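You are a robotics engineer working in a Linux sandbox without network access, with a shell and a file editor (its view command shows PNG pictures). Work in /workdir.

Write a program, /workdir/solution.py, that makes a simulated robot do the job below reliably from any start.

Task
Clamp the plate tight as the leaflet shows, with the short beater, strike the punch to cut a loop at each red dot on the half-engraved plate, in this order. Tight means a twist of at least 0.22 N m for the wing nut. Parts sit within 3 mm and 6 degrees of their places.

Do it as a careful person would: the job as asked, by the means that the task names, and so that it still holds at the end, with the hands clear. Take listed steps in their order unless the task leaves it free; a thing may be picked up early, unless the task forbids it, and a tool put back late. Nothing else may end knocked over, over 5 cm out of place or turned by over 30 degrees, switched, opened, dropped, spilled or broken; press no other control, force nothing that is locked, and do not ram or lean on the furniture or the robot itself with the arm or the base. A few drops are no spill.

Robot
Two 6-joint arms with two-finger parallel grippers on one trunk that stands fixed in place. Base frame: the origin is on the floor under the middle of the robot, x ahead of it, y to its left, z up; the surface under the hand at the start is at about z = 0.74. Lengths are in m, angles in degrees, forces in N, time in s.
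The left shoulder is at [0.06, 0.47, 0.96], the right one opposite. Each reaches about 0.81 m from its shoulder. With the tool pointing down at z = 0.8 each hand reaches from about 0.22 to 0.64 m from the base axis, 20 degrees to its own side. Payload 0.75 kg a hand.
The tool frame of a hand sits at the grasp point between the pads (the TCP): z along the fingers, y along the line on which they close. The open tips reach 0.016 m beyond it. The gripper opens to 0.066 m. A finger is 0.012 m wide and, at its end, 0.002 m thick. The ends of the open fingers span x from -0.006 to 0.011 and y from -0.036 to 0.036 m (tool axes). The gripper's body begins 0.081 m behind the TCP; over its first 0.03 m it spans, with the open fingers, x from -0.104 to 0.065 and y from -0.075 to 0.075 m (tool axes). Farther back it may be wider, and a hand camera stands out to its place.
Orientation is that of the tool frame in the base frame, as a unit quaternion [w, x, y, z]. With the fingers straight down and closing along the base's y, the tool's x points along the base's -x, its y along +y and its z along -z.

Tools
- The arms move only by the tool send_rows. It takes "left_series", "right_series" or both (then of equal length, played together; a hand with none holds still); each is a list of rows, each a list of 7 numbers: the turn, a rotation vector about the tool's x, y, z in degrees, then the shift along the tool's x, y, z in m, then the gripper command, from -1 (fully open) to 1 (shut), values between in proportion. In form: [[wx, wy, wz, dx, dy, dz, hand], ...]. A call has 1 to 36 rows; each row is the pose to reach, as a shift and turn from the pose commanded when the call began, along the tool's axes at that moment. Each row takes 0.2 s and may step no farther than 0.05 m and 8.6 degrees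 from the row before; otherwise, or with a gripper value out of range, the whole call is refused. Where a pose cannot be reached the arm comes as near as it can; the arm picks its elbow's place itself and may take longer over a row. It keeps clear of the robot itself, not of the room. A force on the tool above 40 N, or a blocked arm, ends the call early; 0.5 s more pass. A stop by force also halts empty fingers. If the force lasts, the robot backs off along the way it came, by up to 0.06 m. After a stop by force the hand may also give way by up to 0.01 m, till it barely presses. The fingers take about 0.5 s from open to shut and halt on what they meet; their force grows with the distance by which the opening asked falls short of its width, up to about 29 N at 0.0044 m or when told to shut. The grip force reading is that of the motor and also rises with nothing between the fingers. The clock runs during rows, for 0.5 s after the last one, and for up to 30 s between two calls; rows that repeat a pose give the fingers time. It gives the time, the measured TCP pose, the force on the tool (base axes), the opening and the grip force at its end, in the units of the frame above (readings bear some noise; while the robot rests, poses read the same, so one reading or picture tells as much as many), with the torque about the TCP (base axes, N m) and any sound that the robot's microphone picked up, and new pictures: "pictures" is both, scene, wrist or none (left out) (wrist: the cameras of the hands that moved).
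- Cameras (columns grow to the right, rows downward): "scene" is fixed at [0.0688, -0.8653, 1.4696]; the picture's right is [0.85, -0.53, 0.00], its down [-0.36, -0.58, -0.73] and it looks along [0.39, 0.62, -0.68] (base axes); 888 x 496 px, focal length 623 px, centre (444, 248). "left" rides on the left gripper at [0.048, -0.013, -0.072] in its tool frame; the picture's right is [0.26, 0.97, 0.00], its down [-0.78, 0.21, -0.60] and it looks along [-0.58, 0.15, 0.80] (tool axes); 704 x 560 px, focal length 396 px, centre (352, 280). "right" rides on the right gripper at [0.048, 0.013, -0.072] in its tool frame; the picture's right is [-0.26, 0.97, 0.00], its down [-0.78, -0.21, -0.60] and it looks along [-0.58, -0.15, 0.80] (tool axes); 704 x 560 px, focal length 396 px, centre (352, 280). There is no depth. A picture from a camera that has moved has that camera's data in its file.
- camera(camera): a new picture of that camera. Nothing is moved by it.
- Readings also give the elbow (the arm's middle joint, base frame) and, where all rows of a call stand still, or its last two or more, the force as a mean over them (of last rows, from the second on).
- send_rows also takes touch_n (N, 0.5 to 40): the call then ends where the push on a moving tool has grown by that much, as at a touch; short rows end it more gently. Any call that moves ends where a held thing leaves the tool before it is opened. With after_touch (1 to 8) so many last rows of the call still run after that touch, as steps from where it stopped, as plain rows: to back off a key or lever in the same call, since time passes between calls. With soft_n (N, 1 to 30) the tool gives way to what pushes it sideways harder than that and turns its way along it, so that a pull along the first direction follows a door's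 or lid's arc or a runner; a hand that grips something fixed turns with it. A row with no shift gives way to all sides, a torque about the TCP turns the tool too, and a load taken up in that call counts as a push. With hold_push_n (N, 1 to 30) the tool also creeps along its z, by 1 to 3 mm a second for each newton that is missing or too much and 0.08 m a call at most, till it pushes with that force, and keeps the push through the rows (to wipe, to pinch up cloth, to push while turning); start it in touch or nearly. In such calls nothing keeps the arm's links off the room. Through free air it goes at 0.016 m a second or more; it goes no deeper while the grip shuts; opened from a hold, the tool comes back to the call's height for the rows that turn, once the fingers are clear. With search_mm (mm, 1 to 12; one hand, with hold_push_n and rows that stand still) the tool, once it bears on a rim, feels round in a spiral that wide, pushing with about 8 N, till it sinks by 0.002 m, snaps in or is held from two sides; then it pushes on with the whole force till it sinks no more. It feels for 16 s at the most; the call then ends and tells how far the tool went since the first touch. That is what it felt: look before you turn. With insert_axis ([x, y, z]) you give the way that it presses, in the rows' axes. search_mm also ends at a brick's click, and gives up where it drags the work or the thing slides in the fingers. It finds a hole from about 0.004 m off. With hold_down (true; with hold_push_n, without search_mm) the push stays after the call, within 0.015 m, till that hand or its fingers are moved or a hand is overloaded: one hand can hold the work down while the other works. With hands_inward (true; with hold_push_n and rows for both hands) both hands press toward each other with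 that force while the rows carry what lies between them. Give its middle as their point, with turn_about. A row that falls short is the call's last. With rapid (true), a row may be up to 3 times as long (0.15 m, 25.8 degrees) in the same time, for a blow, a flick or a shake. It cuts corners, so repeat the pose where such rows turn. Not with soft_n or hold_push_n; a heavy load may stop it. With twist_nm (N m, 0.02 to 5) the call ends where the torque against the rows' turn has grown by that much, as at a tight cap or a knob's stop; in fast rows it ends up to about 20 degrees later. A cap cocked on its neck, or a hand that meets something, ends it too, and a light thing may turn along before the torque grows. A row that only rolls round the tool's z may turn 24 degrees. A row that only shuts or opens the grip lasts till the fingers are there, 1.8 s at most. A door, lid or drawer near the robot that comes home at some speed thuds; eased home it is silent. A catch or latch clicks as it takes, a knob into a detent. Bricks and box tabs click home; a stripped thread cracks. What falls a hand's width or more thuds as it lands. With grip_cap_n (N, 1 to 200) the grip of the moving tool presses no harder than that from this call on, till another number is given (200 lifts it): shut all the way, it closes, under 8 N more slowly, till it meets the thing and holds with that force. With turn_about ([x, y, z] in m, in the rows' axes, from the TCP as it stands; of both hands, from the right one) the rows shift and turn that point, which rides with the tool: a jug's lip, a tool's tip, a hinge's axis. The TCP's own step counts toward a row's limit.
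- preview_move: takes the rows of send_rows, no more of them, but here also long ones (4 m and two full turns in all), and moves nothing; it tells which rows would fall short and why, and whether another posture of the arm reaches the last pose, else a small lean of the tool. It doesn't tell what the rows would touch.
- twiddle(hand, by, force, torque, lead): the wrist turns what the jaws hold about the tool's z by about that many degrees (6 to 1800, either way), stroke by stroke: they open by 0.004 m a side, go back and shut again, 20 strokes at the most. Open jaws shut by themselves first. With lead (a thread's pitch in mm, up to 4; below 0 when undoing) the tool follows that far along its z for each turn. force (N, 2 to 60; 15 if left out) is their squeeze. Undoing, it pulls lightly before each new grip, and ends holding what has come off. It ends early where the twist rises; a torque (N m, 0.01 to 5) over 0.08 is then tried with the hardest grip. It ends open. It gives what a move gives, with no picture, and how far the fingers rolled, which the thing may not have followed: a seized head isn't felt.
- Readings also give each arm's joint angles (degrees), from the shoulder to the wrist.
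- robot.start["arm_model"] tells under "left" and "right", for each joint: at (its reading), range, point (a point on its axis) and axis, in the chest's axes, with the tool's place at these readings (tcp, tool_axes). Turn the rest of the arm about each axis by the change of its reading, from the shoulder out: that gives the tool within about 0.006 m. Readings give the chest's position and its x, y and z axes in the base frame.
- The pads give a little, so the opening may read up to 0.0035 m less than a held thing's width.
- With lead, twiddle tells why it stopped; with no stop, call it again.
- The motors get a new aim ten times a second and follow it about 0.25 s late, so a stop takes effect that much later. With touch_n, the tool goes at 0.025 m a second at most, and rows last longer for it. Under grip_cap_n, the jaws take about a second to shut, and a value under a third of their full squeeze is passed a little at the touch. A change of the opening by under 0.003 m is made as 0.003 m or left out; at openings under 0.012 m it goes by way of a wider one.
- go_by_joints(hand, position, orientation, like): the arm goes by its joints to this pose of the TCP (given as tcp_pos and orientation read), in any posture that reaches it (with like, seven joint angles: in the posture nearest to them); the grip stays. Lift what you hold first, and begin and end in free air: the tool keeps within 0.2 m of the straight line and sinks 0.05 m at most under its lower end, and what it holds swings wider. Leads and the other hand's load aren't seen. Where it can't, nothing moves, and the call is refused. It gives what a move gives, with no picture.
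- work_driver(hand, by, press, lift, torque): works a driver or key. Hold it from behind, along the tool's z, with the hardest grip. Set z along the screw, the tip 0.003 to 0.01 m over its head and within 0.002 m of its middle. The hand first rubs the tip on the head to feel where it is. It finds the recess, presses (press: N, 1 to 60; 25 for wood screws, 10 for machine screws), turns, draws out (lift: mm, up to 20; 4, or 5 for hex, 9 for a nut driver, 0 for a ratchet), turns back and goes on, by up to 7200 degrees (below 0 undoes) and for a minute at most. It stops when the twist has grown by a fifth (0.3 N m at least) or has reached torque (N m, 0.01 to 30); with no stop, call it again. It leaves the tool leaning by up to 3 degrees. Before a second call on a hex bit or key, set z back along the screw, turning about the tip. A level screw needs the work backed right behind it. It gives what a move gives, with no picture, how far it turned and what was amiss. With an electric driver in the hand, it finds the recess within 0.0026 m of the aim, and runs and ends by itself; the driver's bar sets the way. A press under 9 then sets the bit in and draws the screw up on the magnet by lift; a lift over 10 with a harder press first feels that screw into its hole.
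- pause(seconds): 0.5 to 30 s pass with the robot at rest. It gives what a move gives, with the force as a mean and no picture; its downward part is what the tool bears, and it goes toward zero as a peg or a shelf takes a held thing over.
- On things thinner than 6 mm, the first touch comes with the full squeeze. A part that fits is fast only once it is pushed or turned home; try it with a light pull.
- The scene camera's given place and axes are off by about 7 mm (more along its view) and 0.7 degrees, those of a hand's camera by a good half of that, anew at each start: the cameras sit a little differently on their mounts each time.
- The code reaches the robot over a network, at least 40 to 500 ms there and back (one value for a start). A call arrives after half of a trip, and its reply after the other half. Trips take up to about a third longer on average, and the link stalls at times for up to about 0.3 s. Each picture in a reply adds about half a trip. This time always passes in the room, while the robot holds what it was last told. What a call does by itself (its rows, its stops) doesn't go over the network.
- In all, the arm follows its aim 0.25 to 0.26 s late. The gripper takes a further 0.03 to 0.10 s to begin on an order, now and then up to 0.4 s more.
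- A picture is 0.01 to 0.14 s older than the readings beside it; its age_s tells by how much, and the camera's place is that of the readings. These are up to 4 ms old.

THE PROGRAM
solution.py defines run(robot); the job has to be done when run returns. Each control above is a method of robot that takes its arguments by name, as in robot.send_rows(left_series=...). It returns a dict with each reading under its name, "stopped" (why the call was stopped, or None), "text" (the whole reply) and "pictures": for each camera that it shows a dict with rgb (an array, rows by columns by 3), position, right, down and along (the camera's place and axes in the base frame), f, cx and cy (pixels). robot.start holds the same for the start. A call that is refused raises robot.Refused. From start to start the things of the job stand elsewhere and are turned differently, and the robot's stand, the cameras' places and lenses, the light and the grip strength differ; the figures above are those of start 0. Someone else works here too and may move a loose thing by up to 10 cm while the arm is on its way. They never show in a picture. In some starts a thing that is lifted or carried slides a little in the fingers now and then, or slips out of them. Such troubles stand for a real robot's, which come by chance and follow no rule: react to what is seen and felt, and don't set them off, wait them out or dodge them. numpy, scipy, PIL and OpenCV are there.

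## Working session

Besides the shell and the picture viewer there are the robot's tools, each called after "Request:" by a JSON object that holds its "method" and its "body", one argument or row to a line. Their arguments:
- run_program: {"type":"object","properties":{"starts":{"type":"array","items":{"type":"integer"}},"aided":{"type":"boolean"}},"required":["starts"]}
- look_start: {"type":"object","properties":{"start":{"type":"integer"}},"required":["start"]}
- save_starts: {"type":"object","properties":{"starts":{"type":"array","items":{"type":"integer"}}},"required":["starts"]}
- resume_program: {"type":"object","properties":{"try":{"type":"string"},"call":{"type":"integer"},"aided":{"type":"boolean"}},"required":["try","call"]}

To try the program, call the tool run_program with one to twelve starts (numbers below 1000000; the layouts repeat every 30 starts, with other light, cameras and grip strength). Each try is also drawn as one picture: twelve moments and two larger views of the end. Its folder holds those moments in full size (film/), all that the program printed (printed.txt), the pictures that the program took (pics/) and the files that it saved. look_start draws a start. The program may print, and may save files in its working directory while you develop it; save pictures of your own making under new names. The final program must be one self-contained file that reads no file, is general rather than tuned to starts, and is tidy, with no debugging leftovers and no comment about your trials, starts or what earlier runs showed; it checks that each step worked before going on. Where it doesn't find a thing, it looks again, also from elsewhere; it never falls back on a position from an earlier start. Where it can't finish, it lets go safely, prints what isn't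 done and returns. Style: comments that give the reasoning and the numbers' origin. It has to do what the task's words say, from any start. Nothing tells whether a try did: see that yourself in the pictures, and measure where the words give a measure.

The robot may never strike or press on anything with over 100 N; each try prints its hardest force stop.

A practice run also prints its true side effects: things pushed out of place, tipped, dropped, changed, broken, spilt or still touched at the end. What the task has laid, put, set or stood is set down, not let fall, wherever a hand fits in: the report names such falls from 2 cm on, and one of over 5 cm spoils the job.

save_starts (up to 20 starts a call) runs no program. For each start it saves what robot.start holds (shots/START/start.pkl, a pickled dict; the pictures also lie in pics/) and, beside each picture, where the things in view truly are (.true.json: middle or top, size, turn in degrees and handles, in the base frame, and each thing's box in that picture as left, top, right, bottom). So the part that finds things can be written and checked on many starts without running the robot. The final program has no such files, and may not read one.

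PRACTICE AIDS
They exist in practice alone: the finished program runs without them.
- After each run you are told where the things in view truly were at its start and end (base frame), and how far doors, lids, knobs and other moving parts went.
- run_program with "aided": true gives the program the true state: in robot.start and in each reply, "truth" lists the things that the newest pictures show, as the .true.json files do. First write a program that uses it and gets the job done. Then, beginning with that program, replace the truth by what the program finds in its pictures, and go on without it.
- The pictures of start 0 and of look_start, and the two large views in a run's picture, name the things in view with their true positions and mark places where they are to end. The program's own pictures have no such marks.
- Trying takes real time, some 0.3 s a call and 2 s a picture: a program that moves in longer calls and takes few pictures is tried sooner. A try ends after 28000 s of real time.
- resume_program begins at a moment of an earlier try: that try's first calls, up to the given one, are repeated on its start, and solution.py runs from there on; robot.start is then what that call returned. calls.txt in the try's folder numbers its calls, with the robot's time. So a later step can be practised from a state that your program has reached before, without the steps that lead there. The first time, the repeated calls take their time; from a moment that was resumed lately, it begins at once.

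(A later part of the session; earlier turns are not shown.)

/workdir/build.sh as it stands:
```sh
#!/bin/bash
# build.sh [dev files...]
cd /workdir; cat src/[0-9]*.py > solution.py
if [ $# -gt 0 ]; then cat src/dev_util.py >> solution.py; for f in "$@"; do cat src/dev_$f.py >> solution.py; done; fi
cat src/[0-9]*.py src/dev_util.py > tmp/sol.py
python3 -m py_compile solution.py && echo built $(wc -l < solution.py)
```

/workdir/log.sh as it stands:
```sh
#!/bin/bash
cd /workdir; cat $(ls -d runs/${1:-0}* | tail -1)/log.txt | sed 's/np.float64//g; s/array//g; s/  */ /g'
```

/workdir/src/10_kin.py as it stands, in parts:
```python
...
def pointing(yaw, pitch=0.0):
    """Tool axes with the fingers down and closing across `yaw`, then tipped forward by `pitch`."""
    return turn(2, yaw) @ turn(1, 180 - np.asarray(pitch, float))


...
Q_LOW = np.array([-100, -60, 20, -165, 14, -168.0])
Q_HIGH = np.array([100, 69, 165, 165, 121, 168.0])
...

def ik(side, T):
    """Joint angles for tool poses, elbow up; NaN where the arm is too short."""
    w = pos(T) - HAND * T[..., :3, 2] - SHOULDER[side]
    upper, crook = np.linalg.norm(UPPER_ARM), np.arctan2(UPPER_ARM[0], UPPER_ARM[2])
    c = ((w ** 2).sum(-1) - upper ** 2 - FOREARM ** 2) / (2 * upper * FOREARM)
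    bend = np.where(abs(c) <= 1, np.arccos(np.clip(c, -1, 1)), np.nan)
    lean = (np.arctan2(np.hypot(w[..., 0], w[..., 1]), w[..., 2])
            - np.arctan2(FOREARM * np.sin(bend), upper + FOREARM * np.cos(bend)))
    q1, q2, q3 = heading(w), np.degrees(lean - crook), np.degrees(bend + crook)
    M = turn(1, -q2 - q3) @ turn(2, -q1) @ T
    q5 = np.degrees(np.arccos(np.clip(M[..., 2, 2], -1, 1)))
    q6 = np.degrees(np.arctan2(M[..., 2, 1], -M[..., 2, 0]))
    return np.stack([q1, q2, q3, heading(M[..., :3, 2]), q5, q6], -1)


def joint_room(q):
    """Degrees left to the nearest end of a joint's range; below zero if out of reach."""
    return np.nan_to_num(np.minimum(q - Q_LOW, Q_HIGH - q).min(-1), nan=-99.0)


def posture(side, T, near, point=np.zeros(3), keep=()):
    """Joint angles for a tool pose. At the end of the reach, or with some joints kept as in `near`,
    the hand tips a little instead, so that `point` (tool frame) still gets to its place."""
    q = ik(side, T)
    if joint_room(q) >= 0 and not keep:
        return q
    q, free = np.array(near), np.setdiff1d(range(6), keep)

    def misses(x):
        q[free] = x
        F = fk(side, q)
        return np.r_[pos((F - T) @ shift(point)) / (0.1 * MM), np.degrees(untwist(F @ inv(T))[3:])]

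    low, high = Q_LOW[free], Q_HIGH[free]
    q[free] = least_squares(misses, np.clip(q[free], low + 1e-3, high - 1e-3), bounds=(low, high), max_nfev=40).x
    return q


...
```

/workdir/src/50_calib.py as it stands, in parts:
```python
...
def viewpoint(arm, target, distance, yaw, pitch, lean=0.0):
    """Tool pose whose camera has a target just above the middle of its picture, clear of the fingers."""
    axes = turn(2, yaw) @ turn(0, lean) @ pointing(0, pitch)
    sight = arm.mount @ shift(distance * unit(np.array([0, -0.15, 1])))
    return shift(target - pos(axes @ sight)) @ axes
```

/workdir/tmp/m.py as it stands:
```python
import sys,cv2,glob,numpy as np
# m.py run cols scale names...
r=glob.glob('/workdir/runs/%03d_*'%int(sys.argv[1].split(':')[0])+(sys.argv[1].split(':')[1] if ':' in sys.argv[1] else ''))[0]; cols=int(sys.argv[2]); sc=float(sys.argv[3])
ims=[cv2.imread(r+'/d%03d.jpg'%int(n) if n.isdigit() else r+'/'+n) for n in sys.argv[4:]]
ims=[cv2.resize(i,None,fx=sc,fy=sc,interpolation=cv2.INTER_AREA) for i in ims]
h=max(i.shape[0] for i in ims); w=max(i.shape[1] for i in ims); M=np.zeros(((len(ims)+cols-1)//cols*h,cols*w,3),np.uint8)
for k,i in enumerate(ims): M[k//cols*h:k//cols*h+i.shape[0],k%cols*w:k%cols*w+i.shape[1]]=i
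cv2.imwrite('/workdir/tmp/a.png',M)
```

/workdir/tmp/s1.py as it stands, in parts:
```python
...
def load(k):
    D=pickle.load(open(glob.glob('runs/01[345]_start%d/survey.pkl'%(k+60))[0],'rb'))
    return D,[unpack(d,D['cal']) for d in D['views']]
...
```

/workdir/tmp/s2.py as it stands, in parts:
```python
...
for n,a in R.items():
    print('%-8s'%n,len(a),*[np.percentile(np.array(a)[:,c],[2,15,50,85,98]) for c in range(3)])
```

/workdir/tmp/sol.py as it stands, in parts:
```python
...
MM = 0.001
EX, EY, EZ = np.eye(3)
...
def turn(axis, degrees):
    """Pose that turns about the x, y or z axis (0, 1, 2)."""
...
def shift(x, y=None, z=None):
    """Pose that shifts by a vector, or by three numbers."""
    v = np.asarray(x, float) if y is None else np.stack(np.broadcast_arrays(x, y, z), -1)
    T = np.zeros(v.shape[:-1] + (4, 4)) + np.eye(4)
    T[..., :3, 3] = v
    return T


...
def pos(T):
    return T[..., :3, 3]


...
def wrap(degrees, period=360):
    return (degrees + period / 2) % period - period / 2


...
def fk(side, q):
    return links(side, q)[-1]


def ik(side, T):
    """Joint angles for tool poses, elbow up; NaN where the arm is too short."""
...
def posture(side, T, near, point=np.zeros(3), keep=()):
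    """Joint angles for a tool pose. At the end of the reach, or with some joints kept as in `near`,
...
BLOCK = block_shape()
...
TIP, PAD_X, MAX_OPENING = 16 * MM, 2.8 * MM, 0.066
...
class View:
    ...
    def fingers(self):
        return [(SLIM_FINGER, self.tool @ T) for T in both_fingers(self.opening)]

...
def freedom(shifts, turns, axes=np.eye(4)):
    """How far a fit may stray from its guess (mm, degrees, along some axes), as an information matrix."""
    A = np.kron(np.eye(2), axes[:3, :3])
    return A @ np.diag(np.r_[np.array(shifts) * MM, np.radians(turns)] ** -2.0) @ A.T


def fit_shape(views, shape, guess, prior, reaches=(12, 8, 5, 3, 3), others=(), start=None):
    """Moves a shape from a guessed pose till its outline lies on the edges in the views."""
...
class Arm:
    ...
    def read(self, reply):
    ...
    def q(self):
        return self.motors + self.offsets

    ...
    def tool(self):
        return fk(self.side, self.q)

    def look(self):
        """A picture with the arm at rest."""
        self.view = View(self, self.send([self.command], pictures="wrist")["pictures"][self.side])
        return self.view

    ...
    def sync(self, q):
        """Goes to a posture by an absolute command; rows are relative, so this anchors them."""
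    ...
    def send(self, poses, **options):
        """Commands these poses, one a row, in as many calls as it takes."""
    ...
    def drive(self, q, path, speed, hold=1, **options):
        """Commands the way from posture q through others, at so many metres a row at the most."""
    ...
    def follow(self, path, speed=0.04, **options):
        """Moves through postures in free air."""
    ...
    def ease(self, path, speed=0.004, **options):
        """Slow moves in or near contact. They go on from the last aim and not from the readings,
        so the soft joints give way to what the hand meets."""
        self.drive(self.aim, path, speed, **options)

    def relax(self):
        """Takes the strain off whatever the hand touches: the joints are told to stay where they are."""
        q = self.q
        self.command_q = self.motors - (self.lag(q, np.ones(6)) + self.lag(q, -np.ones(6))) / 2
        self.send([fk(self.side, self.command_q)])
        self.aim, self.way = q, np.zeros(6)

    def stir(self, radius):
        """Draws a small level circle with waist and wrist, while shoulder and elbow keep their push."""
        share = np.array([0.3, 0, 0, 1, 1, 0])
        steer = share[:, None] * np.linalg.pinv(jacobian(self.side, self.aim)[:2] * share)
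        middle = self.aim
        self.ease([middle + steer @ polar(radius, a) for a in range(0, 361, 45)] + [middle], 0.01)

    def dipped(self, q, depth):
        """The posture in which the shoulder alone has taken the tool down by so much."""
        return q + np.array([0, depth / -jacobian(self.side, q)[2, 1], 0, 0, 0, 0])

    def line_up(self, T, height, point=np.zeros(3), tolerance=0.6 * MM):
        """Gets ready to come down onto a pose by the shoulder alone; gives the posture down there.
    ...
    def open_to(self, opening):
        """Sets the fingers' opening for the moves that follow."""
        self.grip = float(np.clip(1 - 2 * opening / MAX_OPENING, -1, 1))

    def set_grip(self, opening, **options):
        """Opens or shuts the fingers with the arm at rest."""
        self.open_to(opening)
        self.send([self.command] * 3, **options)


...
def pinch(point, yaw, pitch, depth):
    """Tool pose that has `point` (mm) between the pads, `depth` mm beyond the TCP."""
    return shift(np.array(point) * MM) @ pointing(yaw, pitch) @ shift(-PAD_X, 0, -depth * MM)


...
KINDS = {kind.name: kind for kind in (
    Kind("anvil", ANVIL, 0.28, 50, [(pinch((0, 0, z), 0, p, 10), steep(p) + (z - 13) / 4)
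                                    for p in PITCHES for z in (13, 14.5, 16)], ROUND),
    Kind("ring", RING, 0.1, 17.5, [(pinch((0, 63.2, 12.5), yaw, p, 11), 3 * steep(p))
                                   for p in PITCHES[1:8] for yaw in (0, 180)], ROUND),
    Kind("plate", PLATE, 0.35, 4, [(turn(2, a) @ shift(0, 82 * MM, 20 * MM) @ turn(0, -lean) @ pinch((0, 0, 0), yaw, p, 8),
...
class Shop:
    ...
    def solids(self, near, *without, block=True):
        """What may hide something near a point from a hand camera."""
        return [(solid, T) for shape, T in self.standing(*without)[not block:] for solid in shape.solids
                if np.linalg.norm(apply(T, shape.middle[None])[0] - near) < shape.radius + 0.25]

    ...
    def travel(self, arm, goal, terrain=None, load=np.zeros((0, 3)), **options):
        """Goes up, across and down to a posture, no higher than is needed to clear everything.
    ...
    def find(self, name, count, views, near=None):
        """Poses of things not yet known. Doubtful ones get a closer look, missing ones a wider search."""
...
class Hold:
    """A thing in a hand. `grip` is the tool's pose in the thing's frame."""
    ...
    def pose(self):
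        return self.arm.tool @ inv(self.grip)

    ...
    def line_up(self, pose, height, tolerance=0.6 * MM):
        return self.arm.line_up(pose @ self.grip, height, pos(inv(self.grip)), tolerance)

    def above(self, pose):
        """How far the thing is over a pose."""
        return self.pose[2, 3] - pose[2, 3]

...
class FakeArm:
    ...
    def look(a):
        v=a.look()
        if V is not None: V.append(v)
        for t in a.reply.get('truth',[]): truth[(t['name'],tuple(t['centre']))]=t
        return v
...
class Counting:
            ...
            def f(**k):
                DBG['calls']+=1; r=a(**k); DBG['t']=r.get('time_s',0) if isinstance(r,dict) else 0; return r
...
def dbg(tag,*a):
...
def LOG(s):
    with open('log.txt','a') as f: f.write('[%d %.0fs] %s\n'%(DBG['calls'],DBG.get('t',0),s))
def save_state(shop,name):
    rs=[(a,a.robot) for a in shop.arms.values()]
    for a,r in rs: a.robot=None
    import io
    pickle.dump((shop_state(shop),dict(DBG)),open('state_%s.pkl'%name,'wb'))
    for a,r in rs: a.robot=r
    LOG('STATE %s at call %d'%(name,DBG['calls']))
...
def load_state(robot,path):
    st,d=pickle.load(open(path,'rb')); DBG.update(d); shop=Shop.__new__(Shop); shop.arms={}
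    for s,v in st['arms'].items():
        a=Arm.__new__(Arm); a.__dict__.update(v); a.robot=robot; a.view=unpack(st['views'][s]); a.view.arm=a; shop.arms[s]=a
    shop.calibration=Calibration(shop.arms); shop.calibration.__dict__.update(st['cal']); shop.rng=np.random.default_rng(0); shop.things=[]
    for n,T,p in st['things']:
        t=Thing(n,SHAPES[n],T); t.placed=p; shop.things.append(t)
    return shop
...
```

```bash
cd /workdir; ./log.sh
```

```text
[219 442s] plan right arr False cost 0.8 tilt 0>0 to [ 0.47 -0.34 0.75] 109
[221 452s] take nut m0.81/115 [1.4 1.1 1.7] #42
[225 457s] line_up 2 0.3168
[226 459s] at [-0.23 0.35 -0.09] [-1.64 -0.29 -0.84]
[227 460s] width 0.0404
[230 469s] held nut m0.80/117 #43
[231 471s] line_up 0 2.153
[232 473s] down 2.736
[237 481s] find nut 0 []
[239 487s] find nut 1 [(1.0)]
[239 487s] now [ 0.47 -0.34 0.75] 109
[239 487s] plan right arr False cost 0.8 tilt 5>5 to [ 0.49 -0.43 0.75] 109
[241 495s] take nut m0.91/110 [ 1.2 -0.4 1.2] #44
[244 499s] line_up 2 0.8195
[245 501s] at [ 0.27 0.4 -0.47] [-1.72 0.12 -0.19]
[246 502s] width 0.0408
[249 509s] held nut m0.88/118 #45
[250 510s] line_up 0 2.082
[251 513s] down 1.317
[256 521s] find nut 0 []
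[258 526s] find nut 1 [(1.0)]
[258 526s] now [ 0.49 -0.42 0.75] 109
[258 526s] plan right arr False cost 2.3 tilt 39>50 to [ 0.5 -0.43 0.74] 20
[260 536s] take nut m0.89/104 [-1.8 -3. 0.9] #46
[261 538s] line_up 0 0.7474
[262 539s] at [-0.31 -0.67 0.12] [2.49 0.05 2.03]
[263 541s] width 0.0408
[266 551s] held nut m0.78/118 #47
[269 556s] line_up 2 1.252
[270 558s] down 2.817
[275 569s] find nut 0 []
[277 574s] find nut 1 []
[279 582s] find nut 2 [(0.41)]
[283 592s] find nut 3 [(0.81)]
[283 592s] now [ 0.5 -0.43 0.74] 0
[283 592s] plan right arr True cost 0.6 tilt 4>5 to [0.4 0.03 0.84] 0
[285 600s] take nut m0.99/104 [-1. -0.7 1.8] #48
[287 603s] line_up 1 0.6048
[288 604s] at [ 0.04 0.26 -0.45] [-2.75 0.43 0.56]
[289 606s] width 0.0408
[296 623s] line_up 2 0.4643
[296 623s] align nut m0.58/109 m0.86/76 [-0.58 0.01 -0.65] [-0.23 0.62 23.5 ] #49
[299 627s] line_up 1 0.1683
[299 627s] align nut m0.89/109 m0.79/78 [-0.66 -0.27 -0.46] [-0.4 -0.2 23.88] #50
[302 631s] line_up 1 0.3038
[302 631s] align nut m0.89/109 m0.88/82 [-0.66 -0.27 -0.29] [-0.37 -0.37 23.72] #51
[306 636s] line_up 2 0.4829
[306 636s] align nut m0.90/109 m0.84/82 [-0.61 -0.23 -0.22] [-0.48 -0.56 23.87] #52
[306 636s] STATE nut at call 306
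```

```bash
cd /workdir; cat > src/dev_d.py <<'E'
def tr(a,name='wing nut'):
    return [(t['centre'],t['yaw'],t['tilt']) for t in a.reply.get('truth',[]) if t['name']==name and t['centre'][2]>.8]
def st(tag,a,h,seat):
    LOG('%s z%.1f xy%s q6 %.1f lag6 %.2f F%s M%s w%.1f %s %s'%(tag,h.above(seat)*1e3,(pos(h.pose)-pos(seat))[:2]*1e3,a.q[5],a.motors[5]-a.command_q[5],a.force,a.reply[a.side+'_ft_torque'],a.opening*1e3,tr(a),a.reply['text'][a.reply['text'].find('ound'):][:60] if 'ound' in a.reply['text'] else ''))
def run(robot):
    robot=Counting(robot); shop=load_state(robot,'/workdir/runs/022_start0/state_nut.pkl')
    grip,seat,landing,side,k=pickle.load(open('/workdir/runs/022_start0/hold.pkl','rb')); a=shop.arms[side]; th=shop.things[k]
    h=Hold(shop,a,th,KINDS['nut'],grip)
    a.drive(a.q,[a.dipped(landing,4*MM)],.003); st('down',a,h,seat)
    a.stir(.0015); v=a.look(); st('stir',a,h,seat); dbg('v',v); LOG(a.reply['text'])
    for n in range(4):
        a.ease([a.aim+[0,0,0,0,0,30]],.02); st('turn',a,h,seat)
    v=a.look(); st('look',a,h,seat); dbg('v',v)
    a.relax(); a.set_grip(.055); v=a.look(); st('open',a,h,seat); dbg('v',v)
    a.ease([a.aim-[0,0,0,0,0,180]],.04); v=a.look(); st('back',a,h,seat); dbg('v',v)
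    save_state(shop,'open')
E
./build.sh d
```

```text
built 1781
```

Request:
{"method": "resume_program", "body": {
  "try": "runs/022_start0",
  "call": 306,
  "aided": true
}}

```text
start 0: the program ran to its end; ended at 659 s after 13 calls; force stops 0; side effects: none; picture: runs/023_start0/film.png
truly, at the start (base frame, m): round anvil middle [0.483, 0.41, 0.749], turned 123.0 degrees; leather ring middle [0.564, 0.164, 0.749], turned -102.0 degrees; half-engraved plate middle [0.346, 0.258, 0.754], turned 12.0 degrees; heel post middle [0.38, -0.269, 0.76], turned 9.0 degrees; clamp strap middle [0.64, -0.111, 0.746], turned -93.0 degrees; heel post middle [0.537, -0.372, 0.76], turned -109.0 degrees; clamp strap middle [0.428, -0.374, 0.746], turned -41.0 degrees; heel post middle [0.569, -0.452, 0.76], turned 179.0 degrees; clamp strap middle [0.637, -0.264, 0.746], turned 113.0 degrees; wing nut middle [0.639, -0.187, 0.747], turned -19.0 degrees; wing nut middle [0.269, -0.146, 0.747], turned 73.0 degrees; wing nut middle [0.535, -0.246, 0.747], turned -152.0 degrees; short beater middle [0.464, -0.569, 0.762], turned -176.0 degrees
truly, at the end (base frame, m): leather ring middle [0.455, -0.059, 0.779], turned -124.0 degrees; half-engraved plate middle [0.454, -0.059, 0.796], turned -90.0 degrees; heel post middle [0.388, 0.057, 0.79], turned -112.0 degrees; clamp strap middle [0.64, -0.111, 0.746], turned -93.0 degrees; heel post middle [0.387, -0.177, 0.79], turned -6.0 degrees; clamp strap middle [0.401, 0.033, 0.816], turned -60.0 degrees; heel post middle [0.59, -0.06, 0.79], turned -130.0 degrees; clamp strap middle [0.637, -0.264, 0.746], turned 113.0 degrees; wing nut middle [0.639, -0.187, 0.747], turned -19.0 degrees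; wing nut middle [0.269, -0.146, 0.747], turned 73.0 degrees; wing nut middle [0.401, 0.034, 0.842], turned -168.0 degrees; short beater middle [0.464, -0.569, 0.762], turned -176.0 degrees; teal punch middle [0.669, 0.343, 0.806], turned -96.0 degrees; punch stand middle [0.67, 0.346, 0.761], turned -96.0 degrees; leaflet middle [0.801, -0.128, 0.873], turned -94.0 degrees
```

```bash
cd /workdir; ./log.sh; python3 tmp/m.py 23 4 0.56 53 54 55 56
```

```text
[307 638s] down z-3.3 xy[ 0.09 -0.41] q6 -161.1 lag6 0.12 F[ -7. -12.5 -1.2] M[0.11, -0.07, 0.03] w40.4 [([0.401, 0.033, 0.846], -50.0, 4)] 
[309 642s] stir z-6.2 xy[ 0.68 -0.97] q6 -161.1 lag6 0.13 F[5.4 8.1 3.5] M[-0.06, -0.11, 0.01] w40.4 [([0.401, 0.033, 0.844], -50.0, 4)] 
[309 642s] v #53
[309 642s] time_s: 641.5
left_tcp_pos: [0.3206, 0.4741, 1.0604]
left_orientation: [0.089, 0.017, 0.996, 0.003]
left_ft_force: [0.3, -1.1, -0.1]
left_mean force: [0.01, 0.23, -0.21]
left_ft_torque: [0.0, 0.02, 0.0]
left_gripper_width: 0.0096
left_grasp_force: 0.0
left_joint angles: [-1.0, -25.4, 0.0, 115.3, 0.0, 79.9, -3.0]
left_elbow: [-0.015, 0.469, 1.2571]
right_tcp_pos: [0.3982, 0.0371, 0.852]
right_orientation: [0.005, 0.936, 0.343, 0.071]
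right_ft_force: [5.4, 8.1, 3.5]
right_mean force: [6.01, 7.85, 2.8]
right_ft_torque: [-0.06, -0.11, 0.01]
right_gripper_width: 0.0404
right_grasp_force: 29.3
right_joint angles: [58.1, 59.3, 0.0, 33.1, -5.5, 81.6, -161.8]
right_elbow: [0.2119, -0.2251, 1.062]
right joints allow a turn about the tool's z of: [330.0, -10.0]
chest position: [0.0002, 0.0001, 0.9598]
chest axes: [[1.0, 0.0, -0.0001], [0.0, 1.0, -0.0001], [0.0001, 0.0001, 1.0]]
[310 643s] turn z-5.5 xy[ 0.24 -0.32] q6 -131.4 lag6 -0.36 F[5.1 6.2 5.9] M[-0.13, -0.17, 0.06] w40.4 [([0.401, 0.033, 0.844], -80.0, 7)] 
[311 645s] turn z-4.7 xy[ 0.12 -0.41] q6 -101.4 lag6 -0.32 F[ 7.6 12.5 10.2] M[-0.28, 0.19, 0.02] w40.4 [([0.401, 0.032, 0.845], -110.0, 10)] 
[312 647s] turn z-4.2 xy[ 0.24 -0.07] q6 -71.7 lag6 -0.63 F[-5.2 -6.9 0.6] M[0.13, -0.14, 0.02] w40.4 [([0.4, 0.031, 0.845], -140.0, 12)] 
[313 649s] turn z-3.7 xy[-0.14 0.66] q6 -41.4 lag6 -0.37 F[2.3 3.4 2.8] M[-0.1, 0.11, 0.01] w40.4 [([0.399, 0.032, 0.846], -171.0, 13)] 
[314 650s] look z-3.8 xy[-0.01 0.61] q6 -41.4 lag6 -0.30 F[3.4 4.9 3.1] M[-0.11, 0.08, 0.03] w40.4 [([0.399, 0.032, 0.846], -171.0, 13)] 
[314 650s] v #54
[317 653s] open z-8.3 xy[-0.47 0.08] q6 -41.4 lag6 0.11 F[ 7.4 11.7 0. ] M[-0.17, 0.1, -0.02] w54.4 [([0.401, 0.034, 0.842], -168.0, 0)] 
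[317 653s] v #55
[319 659s] back z-12.2 xy[-2.77 -2.09] q6 -174.5 lag6 47.31 F[ 9.3 14.2 -2. ] M[-0.09, 0.12, -0.06] w54.4 [([0.401, 0.034, 0.842], -168.0, 0)] 
[319 659s] v #56
[319 659s] STATE open at call 319
```

View /workdir/tmp/a.png

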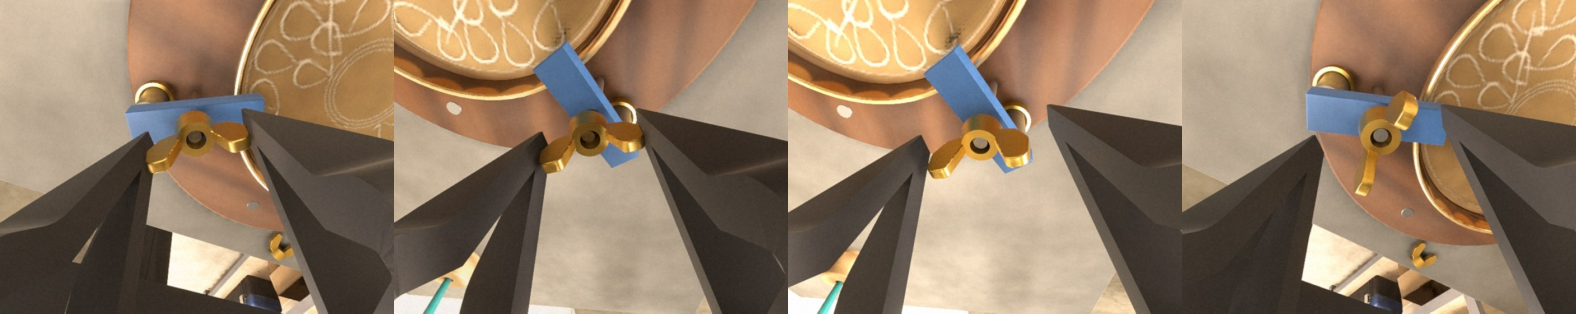

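```bash
cd /workdir
cat > src/dev_e.py <<'E'
def tr(a,name='wing nut'):
    return [(t['centre'][2],t['yaw'],t['tilt']) for t in a.reply.get('truth',[]) if t['name']==name and t['centre'][2]>.8]
def st(tag,a,S):
    t=a.reply['text']
    LOG('%s %s q6 %.1f lag6 %.2f F%s Mz%s w%.1f %s %s'%(tag,(pos(a.tool@shift(PAD_X,0,.007))-pos(S))*1e3,a.q[5],a.motors[5]-a.command_q[5],a.force,a.reply[a.side+'_ft_torque'][2],a.opening*1e3,tr(a),t[t.find('ound'):][:60] if 'ound' in t else ''))
def run(robot):
    robot=Counting(robot); shop=load_state(robot,'/workdir/runs/023_start0/state_open.pkl'); a=shop.arms['right']
    grip,seat,landing,side,k=pickle.load(open('/workdir/runs/022_start0/hold.pkl','rb')); th=shop.things[k]
    S=shift(pos(seat)-.066*EZ); up=shift(0,0,.04)@a.tool
    a.send([a.command@shift(0,0,-.02),a.command@shift(0,0,-.04)]); a.sync(ik('right',up)+[0,0,0,0,0,30])
    yaw=-168.; z=.0593
    for n in range(16):
        T=S@shift(0,0,z)@turn(2,yaw)@pinch((0,0,18),90,0,7)
        q=posture('right',T,a.q); q[5]=wrap(q[5]+75,180)-75; T=fk('right',q)
        a.open_to(.054)
        if n==0: a.follow([a.dipped(q,-.03)],.03)
        else: a.follow([np.r_[a.q[:5],q[5]]],.04)
        a.follow([a.line_up(T,.005,tolerance=.001)],.004); a.set_grip(0); st('grip',a,S); q6=a.q[5]; tight=False
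        for k in range(6):
            a.ease([a.aim+[0,0,0,0,0,30]],.02,**({'pictures':'wrist'} if k==5 else {}))
            if k==5 or abs(a.reply['right_ft_torque'][2])>.1: st('turn',a,S)
            if abs(a.reply['right_ft_torque'][2])>.15: tight=True; break
        if tight: break
        yaw=tr(a)[0][1]; z=tr(a)[0][0]-.77-.0127
        a.set_grip(.054)
        if z<.0535: break
    save_state(shop,'low'); pickle.dump((S,yaw,z),open('nut.pkl','wb'))
E
./build.sh e
```

```text
built 1792
```

Request:
{"method": "resume_program", "body": {
  "try": "runs/023_start0",
  "call": 319,
  "aided": true
}}

```text
start 0: the program crashed; ended at 731 s after 31 calls; force stops 0; side effects: none; picture: runs/024_start0/film.png
truly, at the start (base frame, m): round anvil middle [0.483, 0.41, 0.749], turned 123.0 degrees; leather ring middle [0.564, 0.164, 0.749], turned -102.0 degrees; half-engraved plate middle [0.346, 0.258, 0.754], turned 12.0 degrees; heel post middle [0.38, -0.269, 0.76], turned 9.0 degrees; clamp strap middle [0.64, -0.111, 0.746], turned -93.0 degrees; heel post middle [0.537, -0.372, 0.76], turned -109.0 degrees; clamp strap middle [0.428, -0.374, 0.746], turned -41.0 degrees; heel post middle [0.569, -0.452, 0.76], turned 179.0 degrees; clamp strap middle [0.637, -0.264, 0.746], turned 113.0 degrees; wing nut middle [0.639, -0.187, 0.747], turned -19.0 degrees; wing nut middle [0.269, -0.146, 0.747], turned 73.0 degrees; wing nut middle [0.535, -0.246, 0.747], turned -152.0 degrees; short beater middle [0.464, -0.569, 0.762], turned -176.0 degrees
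truly, at the end (base frame, m): leather ring middle [0.455, -0.059, 0.779], turned -124.0 degrees; half-engraved plate middle [0.454, -0.059, 0.796], turned -90.0 degrees; heel post middle [0.388, 0.057, 0.79], turned -112.0 degrees; clamp strap middle [0.64, -0.111, 0.746], turned -93.0 degrees; heel post middle [0.387, -0.177, 0.79], turned -6.0 degrees; clamp strap middle [0.402, 0.033, 0.816], turned -57.0 degrees; heel post middle [0.59, -0.06, 0.79], turned -130.0 degrees; clamp strap middle [0.637, -0.264, 0.746], turned 113.0 degrees; wing nut middle [0.639, -0.187, 0.747], turned -19.0 degrees; wing nut middle [0.269, -0.146, 0.747], turned 73.0 degrees; wing nut middle [0.375, 0.023, 0.777], turned 95.0 degrees; short beater middle [0.464, -0.569, 0.762], turned -176.0 degrees; leaflet middle [0.801, -0.128, 0.873], turned -94.0 degrees; teal punch middle [0.669, 0.343, 0.806], turned -96.0 degrees
Traceback (most recent call last):
  File "solution.py", line 1789, in run
    yaw=tr(a)[0][1]; z=tr(a)[0][0]-.77-.0127
        ~~~~~^^^
IndexError: list index out of range
```

```bash
cd /workdir; ./log.sh | grep -v line_up
```

```text
[326 674s] grip [-3.06 -5.89 66.74] q6 13.7 lag6 0.70 F[-7.8 -6.9 2.7] Mz-0.41 w19.2 [(0.842, -165.0, 0)] 
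[332 684s] turn [-3.52 -0.38 69. ] q6 175.6 lag6 -17.34 F[ -8.1 -11.9 3.4] Mz0.08 w16.8 [(0.841, 110.0, 60)] 
[344 720s] grip [-19.2 -61.97 49.37] q6 -3.0 lag6 -3.29 F[-0.7 0.9 -0.1] Mz-0.01 w0.0 [] 
[345 722s] turn [-19.5 -60.43 49.79] q6 24.6 lag6 -3.42 F[4.2 6.4 0.3] Mz0.11 w0.0 [] 
[350 731s] turn [-15.7 -58.12 49.61] q6 174.6 lag6 -3.41 F[-4.1 -4.4 -0.7] Mz0.0 w0.0 [] 
```

```bash
cd /workdir; python3 - <<'E'
s=open('src/10_kin.py').read()
s=s.replace('''def ik(side, T):
    """Joint angles for tool poses, elbow up; NaN where the arm is too short."""''','''def ik(side, T):
    """Joint angles for tool poses, elbow up. Where the arm is too short it is stretched out straight."""''')
s=s.replace("bend = np.where(abs(c) <= 1, np.arccos(np.clip(c, -1, 1)), np.nan)","bend = np.arccos(np.clip(c, -1, 1))")
s=s.replace("return np.nan_to_num(np.minimum(q - Q_LOW, Q_HIGH - q).min(-1), nan=-99.0)","return np.minimum(q - Q_LOW, Q_HIGH - q).min(-1)")
s=s.replace('''    q, free = np.array(near), np.setdiff1d(range(6), keep)
''','''    if keep or abs(q - near).max() < 45:
        q = np.array(near)
    free = np.setdiff1d(range(6), keep)
''')
open('src/10_kin.py','w').write(s)
s=open('src/dev_e.py').read()
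s=s.replace("a.sync(ik('right',up)+[0,0,0,0,0,30])","a.sync(ik('right',up)+[0,0,0,0,0,30]); a=shop.arms['left']; a.open_to(.054)\n    T=S@shift(0,0,.1)@pointing(-50); shop.travel(a,ik('left',T)); v=a.look(); f=fit_shape([v],BLOCK,shop.block,freedom([2.5]*3,[.5]*3),others=shop.solids(pos(S),block=False)); S=shift(pos(f.pose@turn(2,120)@shift(.108,0,0))); dbg('site',v,f,pos(S))")
s=s.replace("posture('right',T,a.q)","posture('left',T,a.q)").replace("fk('right',q)","fk('left',q)").replace("right_ft","left_ft")
open('src/dev_e.py','w').write(s)
s=open('src/50_calib.py').read()
s=s.replace("np.array([0, -0.15, 1])","np.array([0, -0.15 if arm.grip < -0.5 else -0.38, 1])").replace("has a target just above the middle of its picture, clear of the fingers.","has a target above the middle of its picture, clear of the fingers.")
open('src/50_calib.py','w').write(s)
E
./build.sh e
```

```text
built 1795
```

Request:
{"method": "resume_program", "body": {
  "try": "runs/023_start0",
  "call": 319,
  "aided": true
}}

```text
start 0: the program ran to its end; ended at 715 s after 25 calls; force stops 0; side effects: chase nut is still touched; picture: runs/025_start0/film.png
truly, at the start (base frame, m): round anvil middle [0.483, 0.41, 0.749], turned 123.0 degrees; leather ring middle [0.564, 0.164, 0.749], turned -102.0 degrees; half-engraved plate middle [0.346, 0.258, 0.754], turned 12.0 degrees; heel post middle [0.38, -0.269, 0.76], turned 9.0 degrees; clamp strap middle [0.64, -0.111, 0.746], turned -93.0 degrees; heel post middle [0.537, -0.372, 0.76], turned -109.0 degrees; clamp strap middle [0.428, -0.374, 0.746], turned -41.0 degrees; heel post middle [0.569, -0.452, 0.76], turned 179.0 degrees; clamp strap middle [0.637, -0.264, 0.746], turned 113.0 degrees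; wing nut middle [0.639, -0.187, 0.747], turned -19.0 degrees; wing nut middle [0.269, -0.146, 0.747], turned 73.0 degrees; wing nut middle [0.535, -0.246, 0.747], turned -152.0 degrees; short beater middle [0.464, -0.569, 0.762], turned -176.0 degrees
truly, at the end (base frame, m): leather ring middle [0.455, -0.059, 0.779], turned -124.0 degrees; half-engraved plate middle [0.454, -0.059, 0.796], turned -90.0 degrees; heel post middle [0.388, 0.057, 0.79], turned -112.0 degrees; clamp strap middle [0.64, -0.111, 0.746], turned -93.0 degrees; heel post middle [0.387, -0.177, 0.79], turned -6.0 degrees; clamp strap middle [0.401, 0.033, 0.816], turned -60.0 degrees; heel post middle [0.59, -0.06, 0.79], turned -130.0 degrees; clamp strap middle [0.637, -0.264, 0.746], turned 113.0 degrees; wing nut middle [0.639, -0.187, 0.747], turned -19.0 degrees; wing nut middle [0.269, -0.146, 0.747], turned 73.0 degrees; wing nut middle [0.401, 0.034, 0.842], turned -46.0 degrees; short beater middle [0.464, -0.569, 0.762], turned -176.0 degrees; leaflet middle [0.801, -0.128, 0.873], turned -94.0 degrees
```

```bash
cd /workdir; ./log.sh | grep -v line_up
```

```text
[324 674s] site m0.62/158 [0.4 0.03 0.77] #57
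[329 686s] grip [ 0.73 -5.07 77.29] q6 -155.0 lag6 -0.04 F[ 3.3 -3.8 7.2] Mz-0.03 w40.8 [(0.842, -168.0, 0)] 
[335 697s] turn [-1.07 4.4 76.2 ] q6 25.1 lag6 -0.19 F[-2.9 3.8 7.3] Mz-0.01 w40.8 [(0.842, 13.0, 0)] 
[342 712s] grip [-0.7 1.25 76.6 ] q6 -154.7 lag6 0.10 F[-4.3 5.7 1.9] Mz0.0 w40.8 [(0.842, 13.0, 0)] 
[344 715s] turn [ 0.43 1.11 76.24] q6 -95.5 lag6 -0.88 F[ 3. -0.2 -0.5] Mz0.16 w40.8 [(0.842, -46.0, 0)] 
[344 715s] STATE low at call 344
```

```bash
cd /workdir; python3 - <<'E'
s=open('src/dev_e.py').read()
i=s.index('def run(')
s=s[:i]+'''def run(robot):
    robot=Counting(robot); shop=load_state(robot,'/workdir/runs/025_start0/state_low.pkl'); a=shop.arms['left']
    S,yaw,z=pickle.load(open('/workdir/runs/025_start0/nut.pkl','rb')); yaw=-46
    a.set_grip(.054)
    for n in range(10):
        Ts=[S@shift(0,0,z)@turn(2,yaw+k)@pinch((0,0,18),90,0,7) for k in (0,180)]
        T=[T for T in Ts if -165<=ik('left',T)[5]<15][0]; q=ik('left',T)
        a.follow([np.r_[a.q[:5],q[5]]],.04)
        a.follow([a.line_up(T,.003,tolerance=.001)],.004); a.set_grip(0); st('grip',a,S); tight=False
        a.drive(a.q,[a.dipped(a.q,.003)],.003)
        N=min(12,int((170-a.q[5])/15))
        for k in range(N):
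            a.ease([a.aim+[0,0,0,0,0,15]],.02,**({'pictures':'wrist'} if k==N-1 else {}))
            if k==N-1 or abs(a.reply['left_ft_torque'][2])>.12: st('turn',a,S)
            if abs(a.reply['left_ft_torque'][2])>.3: tight=True; break
        if tight: break
        yaw=tr(a)[0][1]; z=tr(a)[0][0]-.77-.0127
        a.set_grip(.054)
    save_state(shop,'low'); pickle.dump((S,yaw,z),open('nut.pkl','wb'))
'''
open('src/dev_e.py','w').write(s)
E
./build.sh e
```

```text
built 1791
```

Request:
{"method": "resume_program", "body": {
  "try": "runs/025_start0",
  "call": 344,
  "aided": true
}}

```text
start 0: the program ran to its end; ended at 1007 s after 185 calls; force stops 0; side effects: none; picture: runs/026_start0/film.png
truly, at the start (base frame, m): round anvil middle [0.483, 0.41, 0.749], turned 123.0 degrees; leather ring middle [0.564, 0.164, 0.749], turned -102.0 degrees; half-engraved plate middle [0.346, 0.258, 0.754], turned 12.0 degrees; heel post middle [0.38, -0.269, 0.76], turned 9.0 degrees; clamp strap middle [0.64, -0.111, 0.746], turned -93.0 degrees; heel post middle [0.537, -0.372, 0.76], turned -109.0 degrees; clamp strap middle [0.428, -0.374, 0.746], turned -41.0 degrees; heel post middle [0.569, -0.452, 0.76], turned 179.0 degrees; clamp strap middle [0.637, -0.264, 0.746], turned 113.0 degrees; wing nut middle [0.639, -0.187, 0.747], turned -19.0 degrees; wing nut middle [0.269, -0.146, 0.747], turned 73.0 degrees; wing nut middle [0.535, -0.246, 0.747], turned -152.0 degrees; short beater middle [0.464, -0.569, 0.762], turned -176.0 degrees
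truly, at the end (base frame, m): leather ring middle [0.455, -0.059, 0.779], turned -124.0 degrees; half-engraved plate middle [0.454, -0.059, 0.796], turned -90.0 degrees; heel post middle [0.388, 0.057, 0.79], turned -112.0 degrees; clamp strap middle [0.64, -0.111, 0.746], turned -93.0 degrees; heel post middle [0.387, -0.177, 0.79], turned -6.0 degrees; clamp strap middle [0.401, 0.033, 0.816], turned -60.0 degrees; clamp strap middle [0.637, -0.264, 0.746], turned 113.0 degrees; wing nut middle [0.639, -0.187, 0.747], turned -19.0 degrees; wing nut middle [0.269, -0.146, 0.747], turned 73.0 degrees; wing nut middle [0.401, 0.034, 0.835], turned -46.0 degrees; short beater middle [0.464, -0.569, 0.762], turned -176.0 degrees; leaflet middle [0.801, -0.128, 0.873], turned -94.0 degrees
```

```bash
cd /workdir; ./log.sh | grep -v line_up
```

```text
[351 724s] grip [ 0.23 0.54 77.2 ] q6 -96.6 lag6 -0.03 F[ 6.1 -7.9 -0.7] Mz0.01 w40.8 [(0.842, -46.0, 0)] 
[364 742s] turn [-0.58 -0.74 76.16] q6 82.9 lag6 -0.54 F[-2.8 0.2 5.6] Mz0.11 w40.8 [(0.841, 134.0, 0)] 
[370 755s] grip [ 0.48 0.62 75.7 ] q6 -96.7 lag6 -0.11 F[-1.3 1.3 1.1] Mz0.02 w40.8 [(0.841, 134.0, 0)] 
[383 772s] turn [-0.59 -0.72 74.81] q6 82.9 lag6 -0.52 F[-3.8 0.4 3.8] Mz0.05 w40.8 [(0.84, -46.0, 0)] 
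[388 783s] grip [ 0.61 0.64 73.92] q6 -96.4 lag6 0.12 F[-3.8 4.8 2.4] Mz0.03 w40.8 [(0.84, -46.0, 0)] 
[394 791s] turn [ 0.63 -0.55 73.78] q6 -22.1 lag6 -0.67 F[ 4.3 -6.6 0.6] Mz0.13 w40.8 [(0.84, -120.0, 0)] 
[401 801s] turn [-0.98 -0.98 73.31] q6 83.3 lag6 -0.34 F[-4.1 -0.4 4.5] Mz0.04 w40.8 [(0.84, 134.0, 0)] 
[406 812s] grip [ 0.3 0.46 76.06] q6 -96.5 lag6 -0.00 F[-4.8 6.2 -0.1] Mz0.05 w40.8 [(0.84, 134.0, 0)] 
[409 816s] turn [ 0.38 0.22 75.9 ] q6 -67.2 lag6 -0.66 F[ 1.7 -2.1 5.1] Mz0.13 w40.8 [(0.84, 105.0, 0)] 
[419 829s] turn [-0.44 -0.68 75.19] q6 83.1 lag6 -0.42 F[-5.7 2.6 4.8] Mz0.07 w40.8 [(0.839, -46.0, 0)] 
[425 842s] grip [ 0.41 0.47 72.69] q6 -96.5 lag6 0.08 F[ 0.9 -0.2 3.4] Mz-0.02 w40.8 [(0.839, -46.0, 0)] 
[438 860s] turn [-0.62 -0.77 72.16] q6 82.9 lag6 -0.66 F[-8.8 5.8 2.2] Mz0.06 w40.8 [(0.839, 135.0, 0)] 
[443 871s] grip [ 0.44 0.28 73.67] q6 -97.4 lag6 0.15 F[-1.8 2.8 7.7] Mz0.0 w40.8 [(0.839, 135.0, 0)] 
[456 889s] turn [-0.45 -0.65 72.77] q6 82.2 lag6 -0.41 F[ 5. -11. 12.7] Mz0.08 w40.8 [(0.838, -45.0, 0)] 
[461 901s] grip [ 0.33 0.12 71.11] q6 -97.4 lag6 0.17 F[ 3.5 -4.8 7. ] Mz0.0 w40.8 [(0.838, -45.0, 0)] 
[474 918s] turn [-0.58 -0.78 70.41] q6 82.2 lag6 -0.43 F[-3.1 -1.9 7.4] Mz0.08 w40.8 [(0.837, 134.0, 0)] 
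[479 930s] grip [ 0.34 0.23 70.87] q6 -96.5 lag6 0.01 F[ 1.1 -0.3 6. ] Mz-0.02 w40.8 [(0.837, 134.0, 0)] 
[492 947s] turn [-0.35 -0.38 69.81] q6 83.1 lag6 -0.38 F[ 5.6 -11. 12. ] Mz0.07 w40.8 [(0.837, -46.0, 0)] 
[497 959s] grip [ 0.34 0.38 70.71] q6 -96.5 lag6 -0.00 F[-0.7 1. 2.4] Mz0.03 w40.8 [(0.837, -46.0, 0)] 
[510 976s] turn [-0.6 -0.84 69.9 ] q6 83.0 lag6 -0.53 F[ 1.2 -6.6 10.7] Mz0.06 w40.8 [(0.836, 134.0, 0)] 
[515 988s] grip [ 0.05 0.25 73.5 ] q6 -96.5 lag6 0.07 F[-6.9 8.8 2.8] Mz0.01 w40.8 [(0.836, 134.0, 0)] 
[528 1005s] turn [-0.7 -0.75 72.81] q6 83.1 lag6 -0.43 F[-2.7 -2.1 8.7] Mz0.08 w40.8 [(0.835, -46.0, 0)] 
[529 1007s] STATE low at call 529
```

```bash
cd /workdir; python3 - <<'E'
s=open('src/dev_e.py').read()
s=s.replace("025_start0","026_start0").replace("; yaw=-46\n    a.set_grip(.054)","").replace("range(10)","range(3)")
s=s.replace('''        N=min(12,int((170-a.q[5])/15))''','''        N=30''').replace("[0,0,0,0,0,15]","[0,0,0,0,0,6]")
s=s.replace("if abs(a.reply['left_ft_torque'][2])>.3: tight=True; break","M=max(M,abs(a.reply['left_ft_torque'][2]))\n            if M>2 or (M>.5 and abs(a.reply['left_ft_torque'][2])<.2): tight=True; v=a.look(); dbg('v',v); st('end',a,S); break").replace("    for n in","    M=0\n    for n in")
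s=s.replace(">.12: st",">.14: st")
open('src/dev_e.py','w').write(s)
E
./build.sh e
```

```text
built 1792
```

Request:
{"method": "resume_program", "body": {
  "try": "runs/026_start0",
  "call": 529,
  "aided": true
}}

```text
start 0: the program crashed; ended at 1095 s after 67 calls; force stops 0; side effects: chase nut is still touched; picture: runs/027_start0/film.png
truly, at the start (base frame, m): round anvil middle [0.483, 0.41, 0.749], turned 123.0 degrees; leather ring middle [0.564, 0.164, 0.749], turned -102.0 degrees; half-engraved plate middle [0.346, 0.258, 0.754], turned 12.0 degrees; heel post middle [0.38, -0.269, 0.76], turned 9.0 degrees; clamp strap middle [0.64, -0.111, 0.746], turned -93.0 degrees; heel post middle [0.537, -0.372, 0.76], turned -109.0 degrees; clamp strap middle [0.428, -0.374, 0.746], turned -41.0 degrees; heel post middle [0.569, -0.452, 0.76], turned 179.0 degrees; clamp strap middle [0.637, -0.264, 0.746], turned 113.0 degrees; wing nut middle [0.639, -0.187, 0.747], turned -19.0 degrees; wing nut middle [0.269, -0.146, 0.747], turned 73.0 degrees; wing nut middle [0.535, -0.246, 0.747], turned -152.0 degrees; short beater middle [0.464, -0.569, 0.762], turned -176.0 degrees
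truly, at the end (base frame, m): leather ring middle [0.455, -0.06, 0.779], turned -124.0 degrees; half-engraved plate middle [0.453, -0.056, 0.806], turned -90.0 degrees; heel post middle [0.388, 0.057, 0.79], turned -111.0 degrees; clamp strap middle [0.64, -0.111, 0.746], turned -93.0 degrees; heel post middle [0.387, -0.177, 0.79], turned -6.0 degrees; clamp strap middle [0.401, 0.033, 0.815], turned -58.0 degrees; clamp strap middle [0.637, -0.264, 0.746], turned 113.0 degrees; wing nut middle [0.639, -0.187, 0.747], turned -19.0 degrees; wing nut middle [0.269, -0.146, 0.747], turned 73.0 degrees; wing nut middle [0.401, 0.034, 0.834], turned 37.0 degrees; short beater middle [0.464, -0.569, 0.762], turned -176.0 degrees; leaflet middle [0.801, -0.128, 0.873], turned -94.0 degrees
Traceback (most recent call last):
  File "solution.py", line 1785, in run
    a.ease([a.aim+[0,0,0,0,0,6]],.02,**({'pictures':'wrist'} if k==N-1 else {}))
    ~~~~~~^^^^^^^^^^^^^^^^^^^^^^^^^^^^^^^^^^^^^^^^^^^^^^^^^^^^^^^^^^^^^^^^^^^^^^
  File "solution.py", line 689, in ease
    self.drive(self.aim, path, speed, **options)
    ~~~~~~~~~~^^^^^^^^^^^^^^^^^^^^^^^^^^^^^^^^^^
  File "solution.py", line 674, in drive
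    self.send(poses[1:] + poses[-1:] * hold, **options)
    ~~~~~~~~~^^^^^^^^^^^^^^^^^^^^^^^^^^^^^^^^^^^^^^^^^^
  File "solution.py", line 642, in send
    raise Failed(f"the {self.side} arm was stopped: {self.reply['stopped']}")
<run_path>.Failed: the left arm was stopped: stopped in row 2 (left hand): the held thing left the tool; the commanded pose is now the measured one
```

```bash
cd /workdir; ./log.sh | grep -v line_up | cut -d' ' -f1,3,7- | head -50
```

```text
[535 grip 71.08] q6 -96.5 lag6 0.01 F[ 1.4 -1.3 3.9] Mz-0.01 w40.8 [(0.835, -46.0, 0)] 
[562 turn ] q6 58.8 lag6 -0.69 F[ 5.5 -11. 7.2] Mz0.18 w40.8 [(0.835, 160.0, 0)] 
[563 turn q6 64.7 lag6 -0.77 F[ 3.4 -8.9 7.7] Mz0.21 w40.8 [(0.835, 154.0, 0)] 
[564 turn q6 70.7 lag6 -0.78 F[ 3.3 -7.6 7.6] Mz0.21 w40.8 [(0.835, 148.0, 0)] 
[565 turn q6 76.7 lag6 -0.77 F[ 2.2 -7.6 7.2] Mz0.18 w40.8 [(0.835, 142.0, 0)] 
[566 turn q6 82.6 lag6 -0.87 F[-3. -0.9 3.8] Mz0.17 w40.8 [(0.835, 136.0, 0)] 
[572 grip ] q6 -98.6 lag6 -0.04 F[-7. 9.1 -0.3] Mz0.0 w40.8 [(0.835, 137.0, 0)] 
[574 turn 68.5 ] q6 -93.7 lag6 -1.13 F[-6.7 8.3 2.5] Mz0.21 w40.8 [(0.835, 132.0, 0)] 
[575 turn 68.49] q6 -87.7 lag6 -1.11 F[-0.1 -0.6 3.4] Mz0.22 w40.8 [(0.835, 126.0, 0)] 
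[576 turn 68.41] q6 -81.4 lag6 -0.86 F[ 2.7 -4. 5.8] Mz0.3 w40.8 [(0.835, 120.0, 0)] 
[577 turn ] q6 -75.6 lag6 -1.04 F[ 1.8 -4.4 4.5] Mz0.22 w40.8 [(0.835, 114.0, 0)] 
[578 turn 68.41] q6 -69.3 lag6 -0.73 F[ 6. -8.9 8. ] Mz0.21 w40.8 [(0.835, 107.0, 0)] 
[579 turn 68.3 ] q6 -63.9 lag6 -1.32 F[ 5.2 -6.8 6.1] Mz0.25 w40.8 [(0.835, 102.0, 0)] 
[580 turn 68.28] q6 -58.0 lag6 -1.46 F[ 4. -4.9 5.6] Mz0.27 w40.8 [(0.835, 96.0, 0)] 
[581 turn q6 -51.9 lag6 -1.38 F[-4.3 3.3 0.1] Mz0.24 w40.8 [(0.835, 90.0, 0)] 
[582 turn 68.18] q6 -46.0 lag6 -1.44 F[ 3.1 -5. 2. ] Mz0.29 w40.8 [(0.835, 84.0, 0)] 
[583 turn 68.2 ] q6 -39.9 lag6 -1.30 F[ 2.9 -4.6 0.6] Mz0.26 w40.8 [(0.835, 78.0, 0)] 
[584 turn 68.18] q6 -33.9 lag6 -1.33 F[ 4.6 -8.2 2.7] Mz0.25 w40.8 [(0.835, 72.0, 0)] 
[585 turn q6 -27.7 lag6 -1.14 F[ 3.5 -8.2 1.9] Mz0.23 w40.8 [(0.835, 66.0, 0)] 
[586 turn q6 -21.4 lag6 -0.82 F[ 5.5 -9.2 2.5] Mz0.21 w40.8 [(0.835, 60.0, 0)] 
[587 turn q6 -15.4 lag6 -0.81 F[ 10.7 -15.9 8.7] Mz0.25 w40.8 [(0.835, 53.0, 0)] 
[588 turn q6 -9.5 lag6 -0.92 F[ 3.1 -8.1 4.4] Mz0.22 w40.8 [(0.834, 48.0, 0)] 
[589 turn q6 -3.8 lag6 -1.23 F[ 8.8 -13.3 6.6] Mz0.24 w40.8 [(0.834, 42.0, 0)] 
[590 turn q6 2.4 lag6 -1.02 F[ 6.5 -10.7 5.7] Mz0.21 w40.8 [(0.834, 36.0, 0)] 
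[591 turn q6 8.5 lag6 -0.92 F[ 5.2 -10.4 4.2] Mz0.23 w40.8 [(0.834, 30.0, 0)] 
[592 turn q6 14.3 lag6 -1.13 F[ 0.3 -4.7 1.6] Mz0.18 w40.8 [(0.834, 24.0, 0)] 
[593 turn q6 20.1 lag6 -1.31 F[-0.1 -4.4 3.3] Mz0.37 w40.8 [(0.834, 20.0, 0)] 
[594 turn ] q6 26.1 lag6 -1.30 F[ 1.9 -6.4 5.5] Mz0.34 w40.8 [(0.834, 20.0, 0)] 
[595 turn ] q6 32.3 lag6 -1.12 F[-1.9 1.8 4.4] Mz0.18 w40.0 [(0.834, 20.0, 0)] 
```

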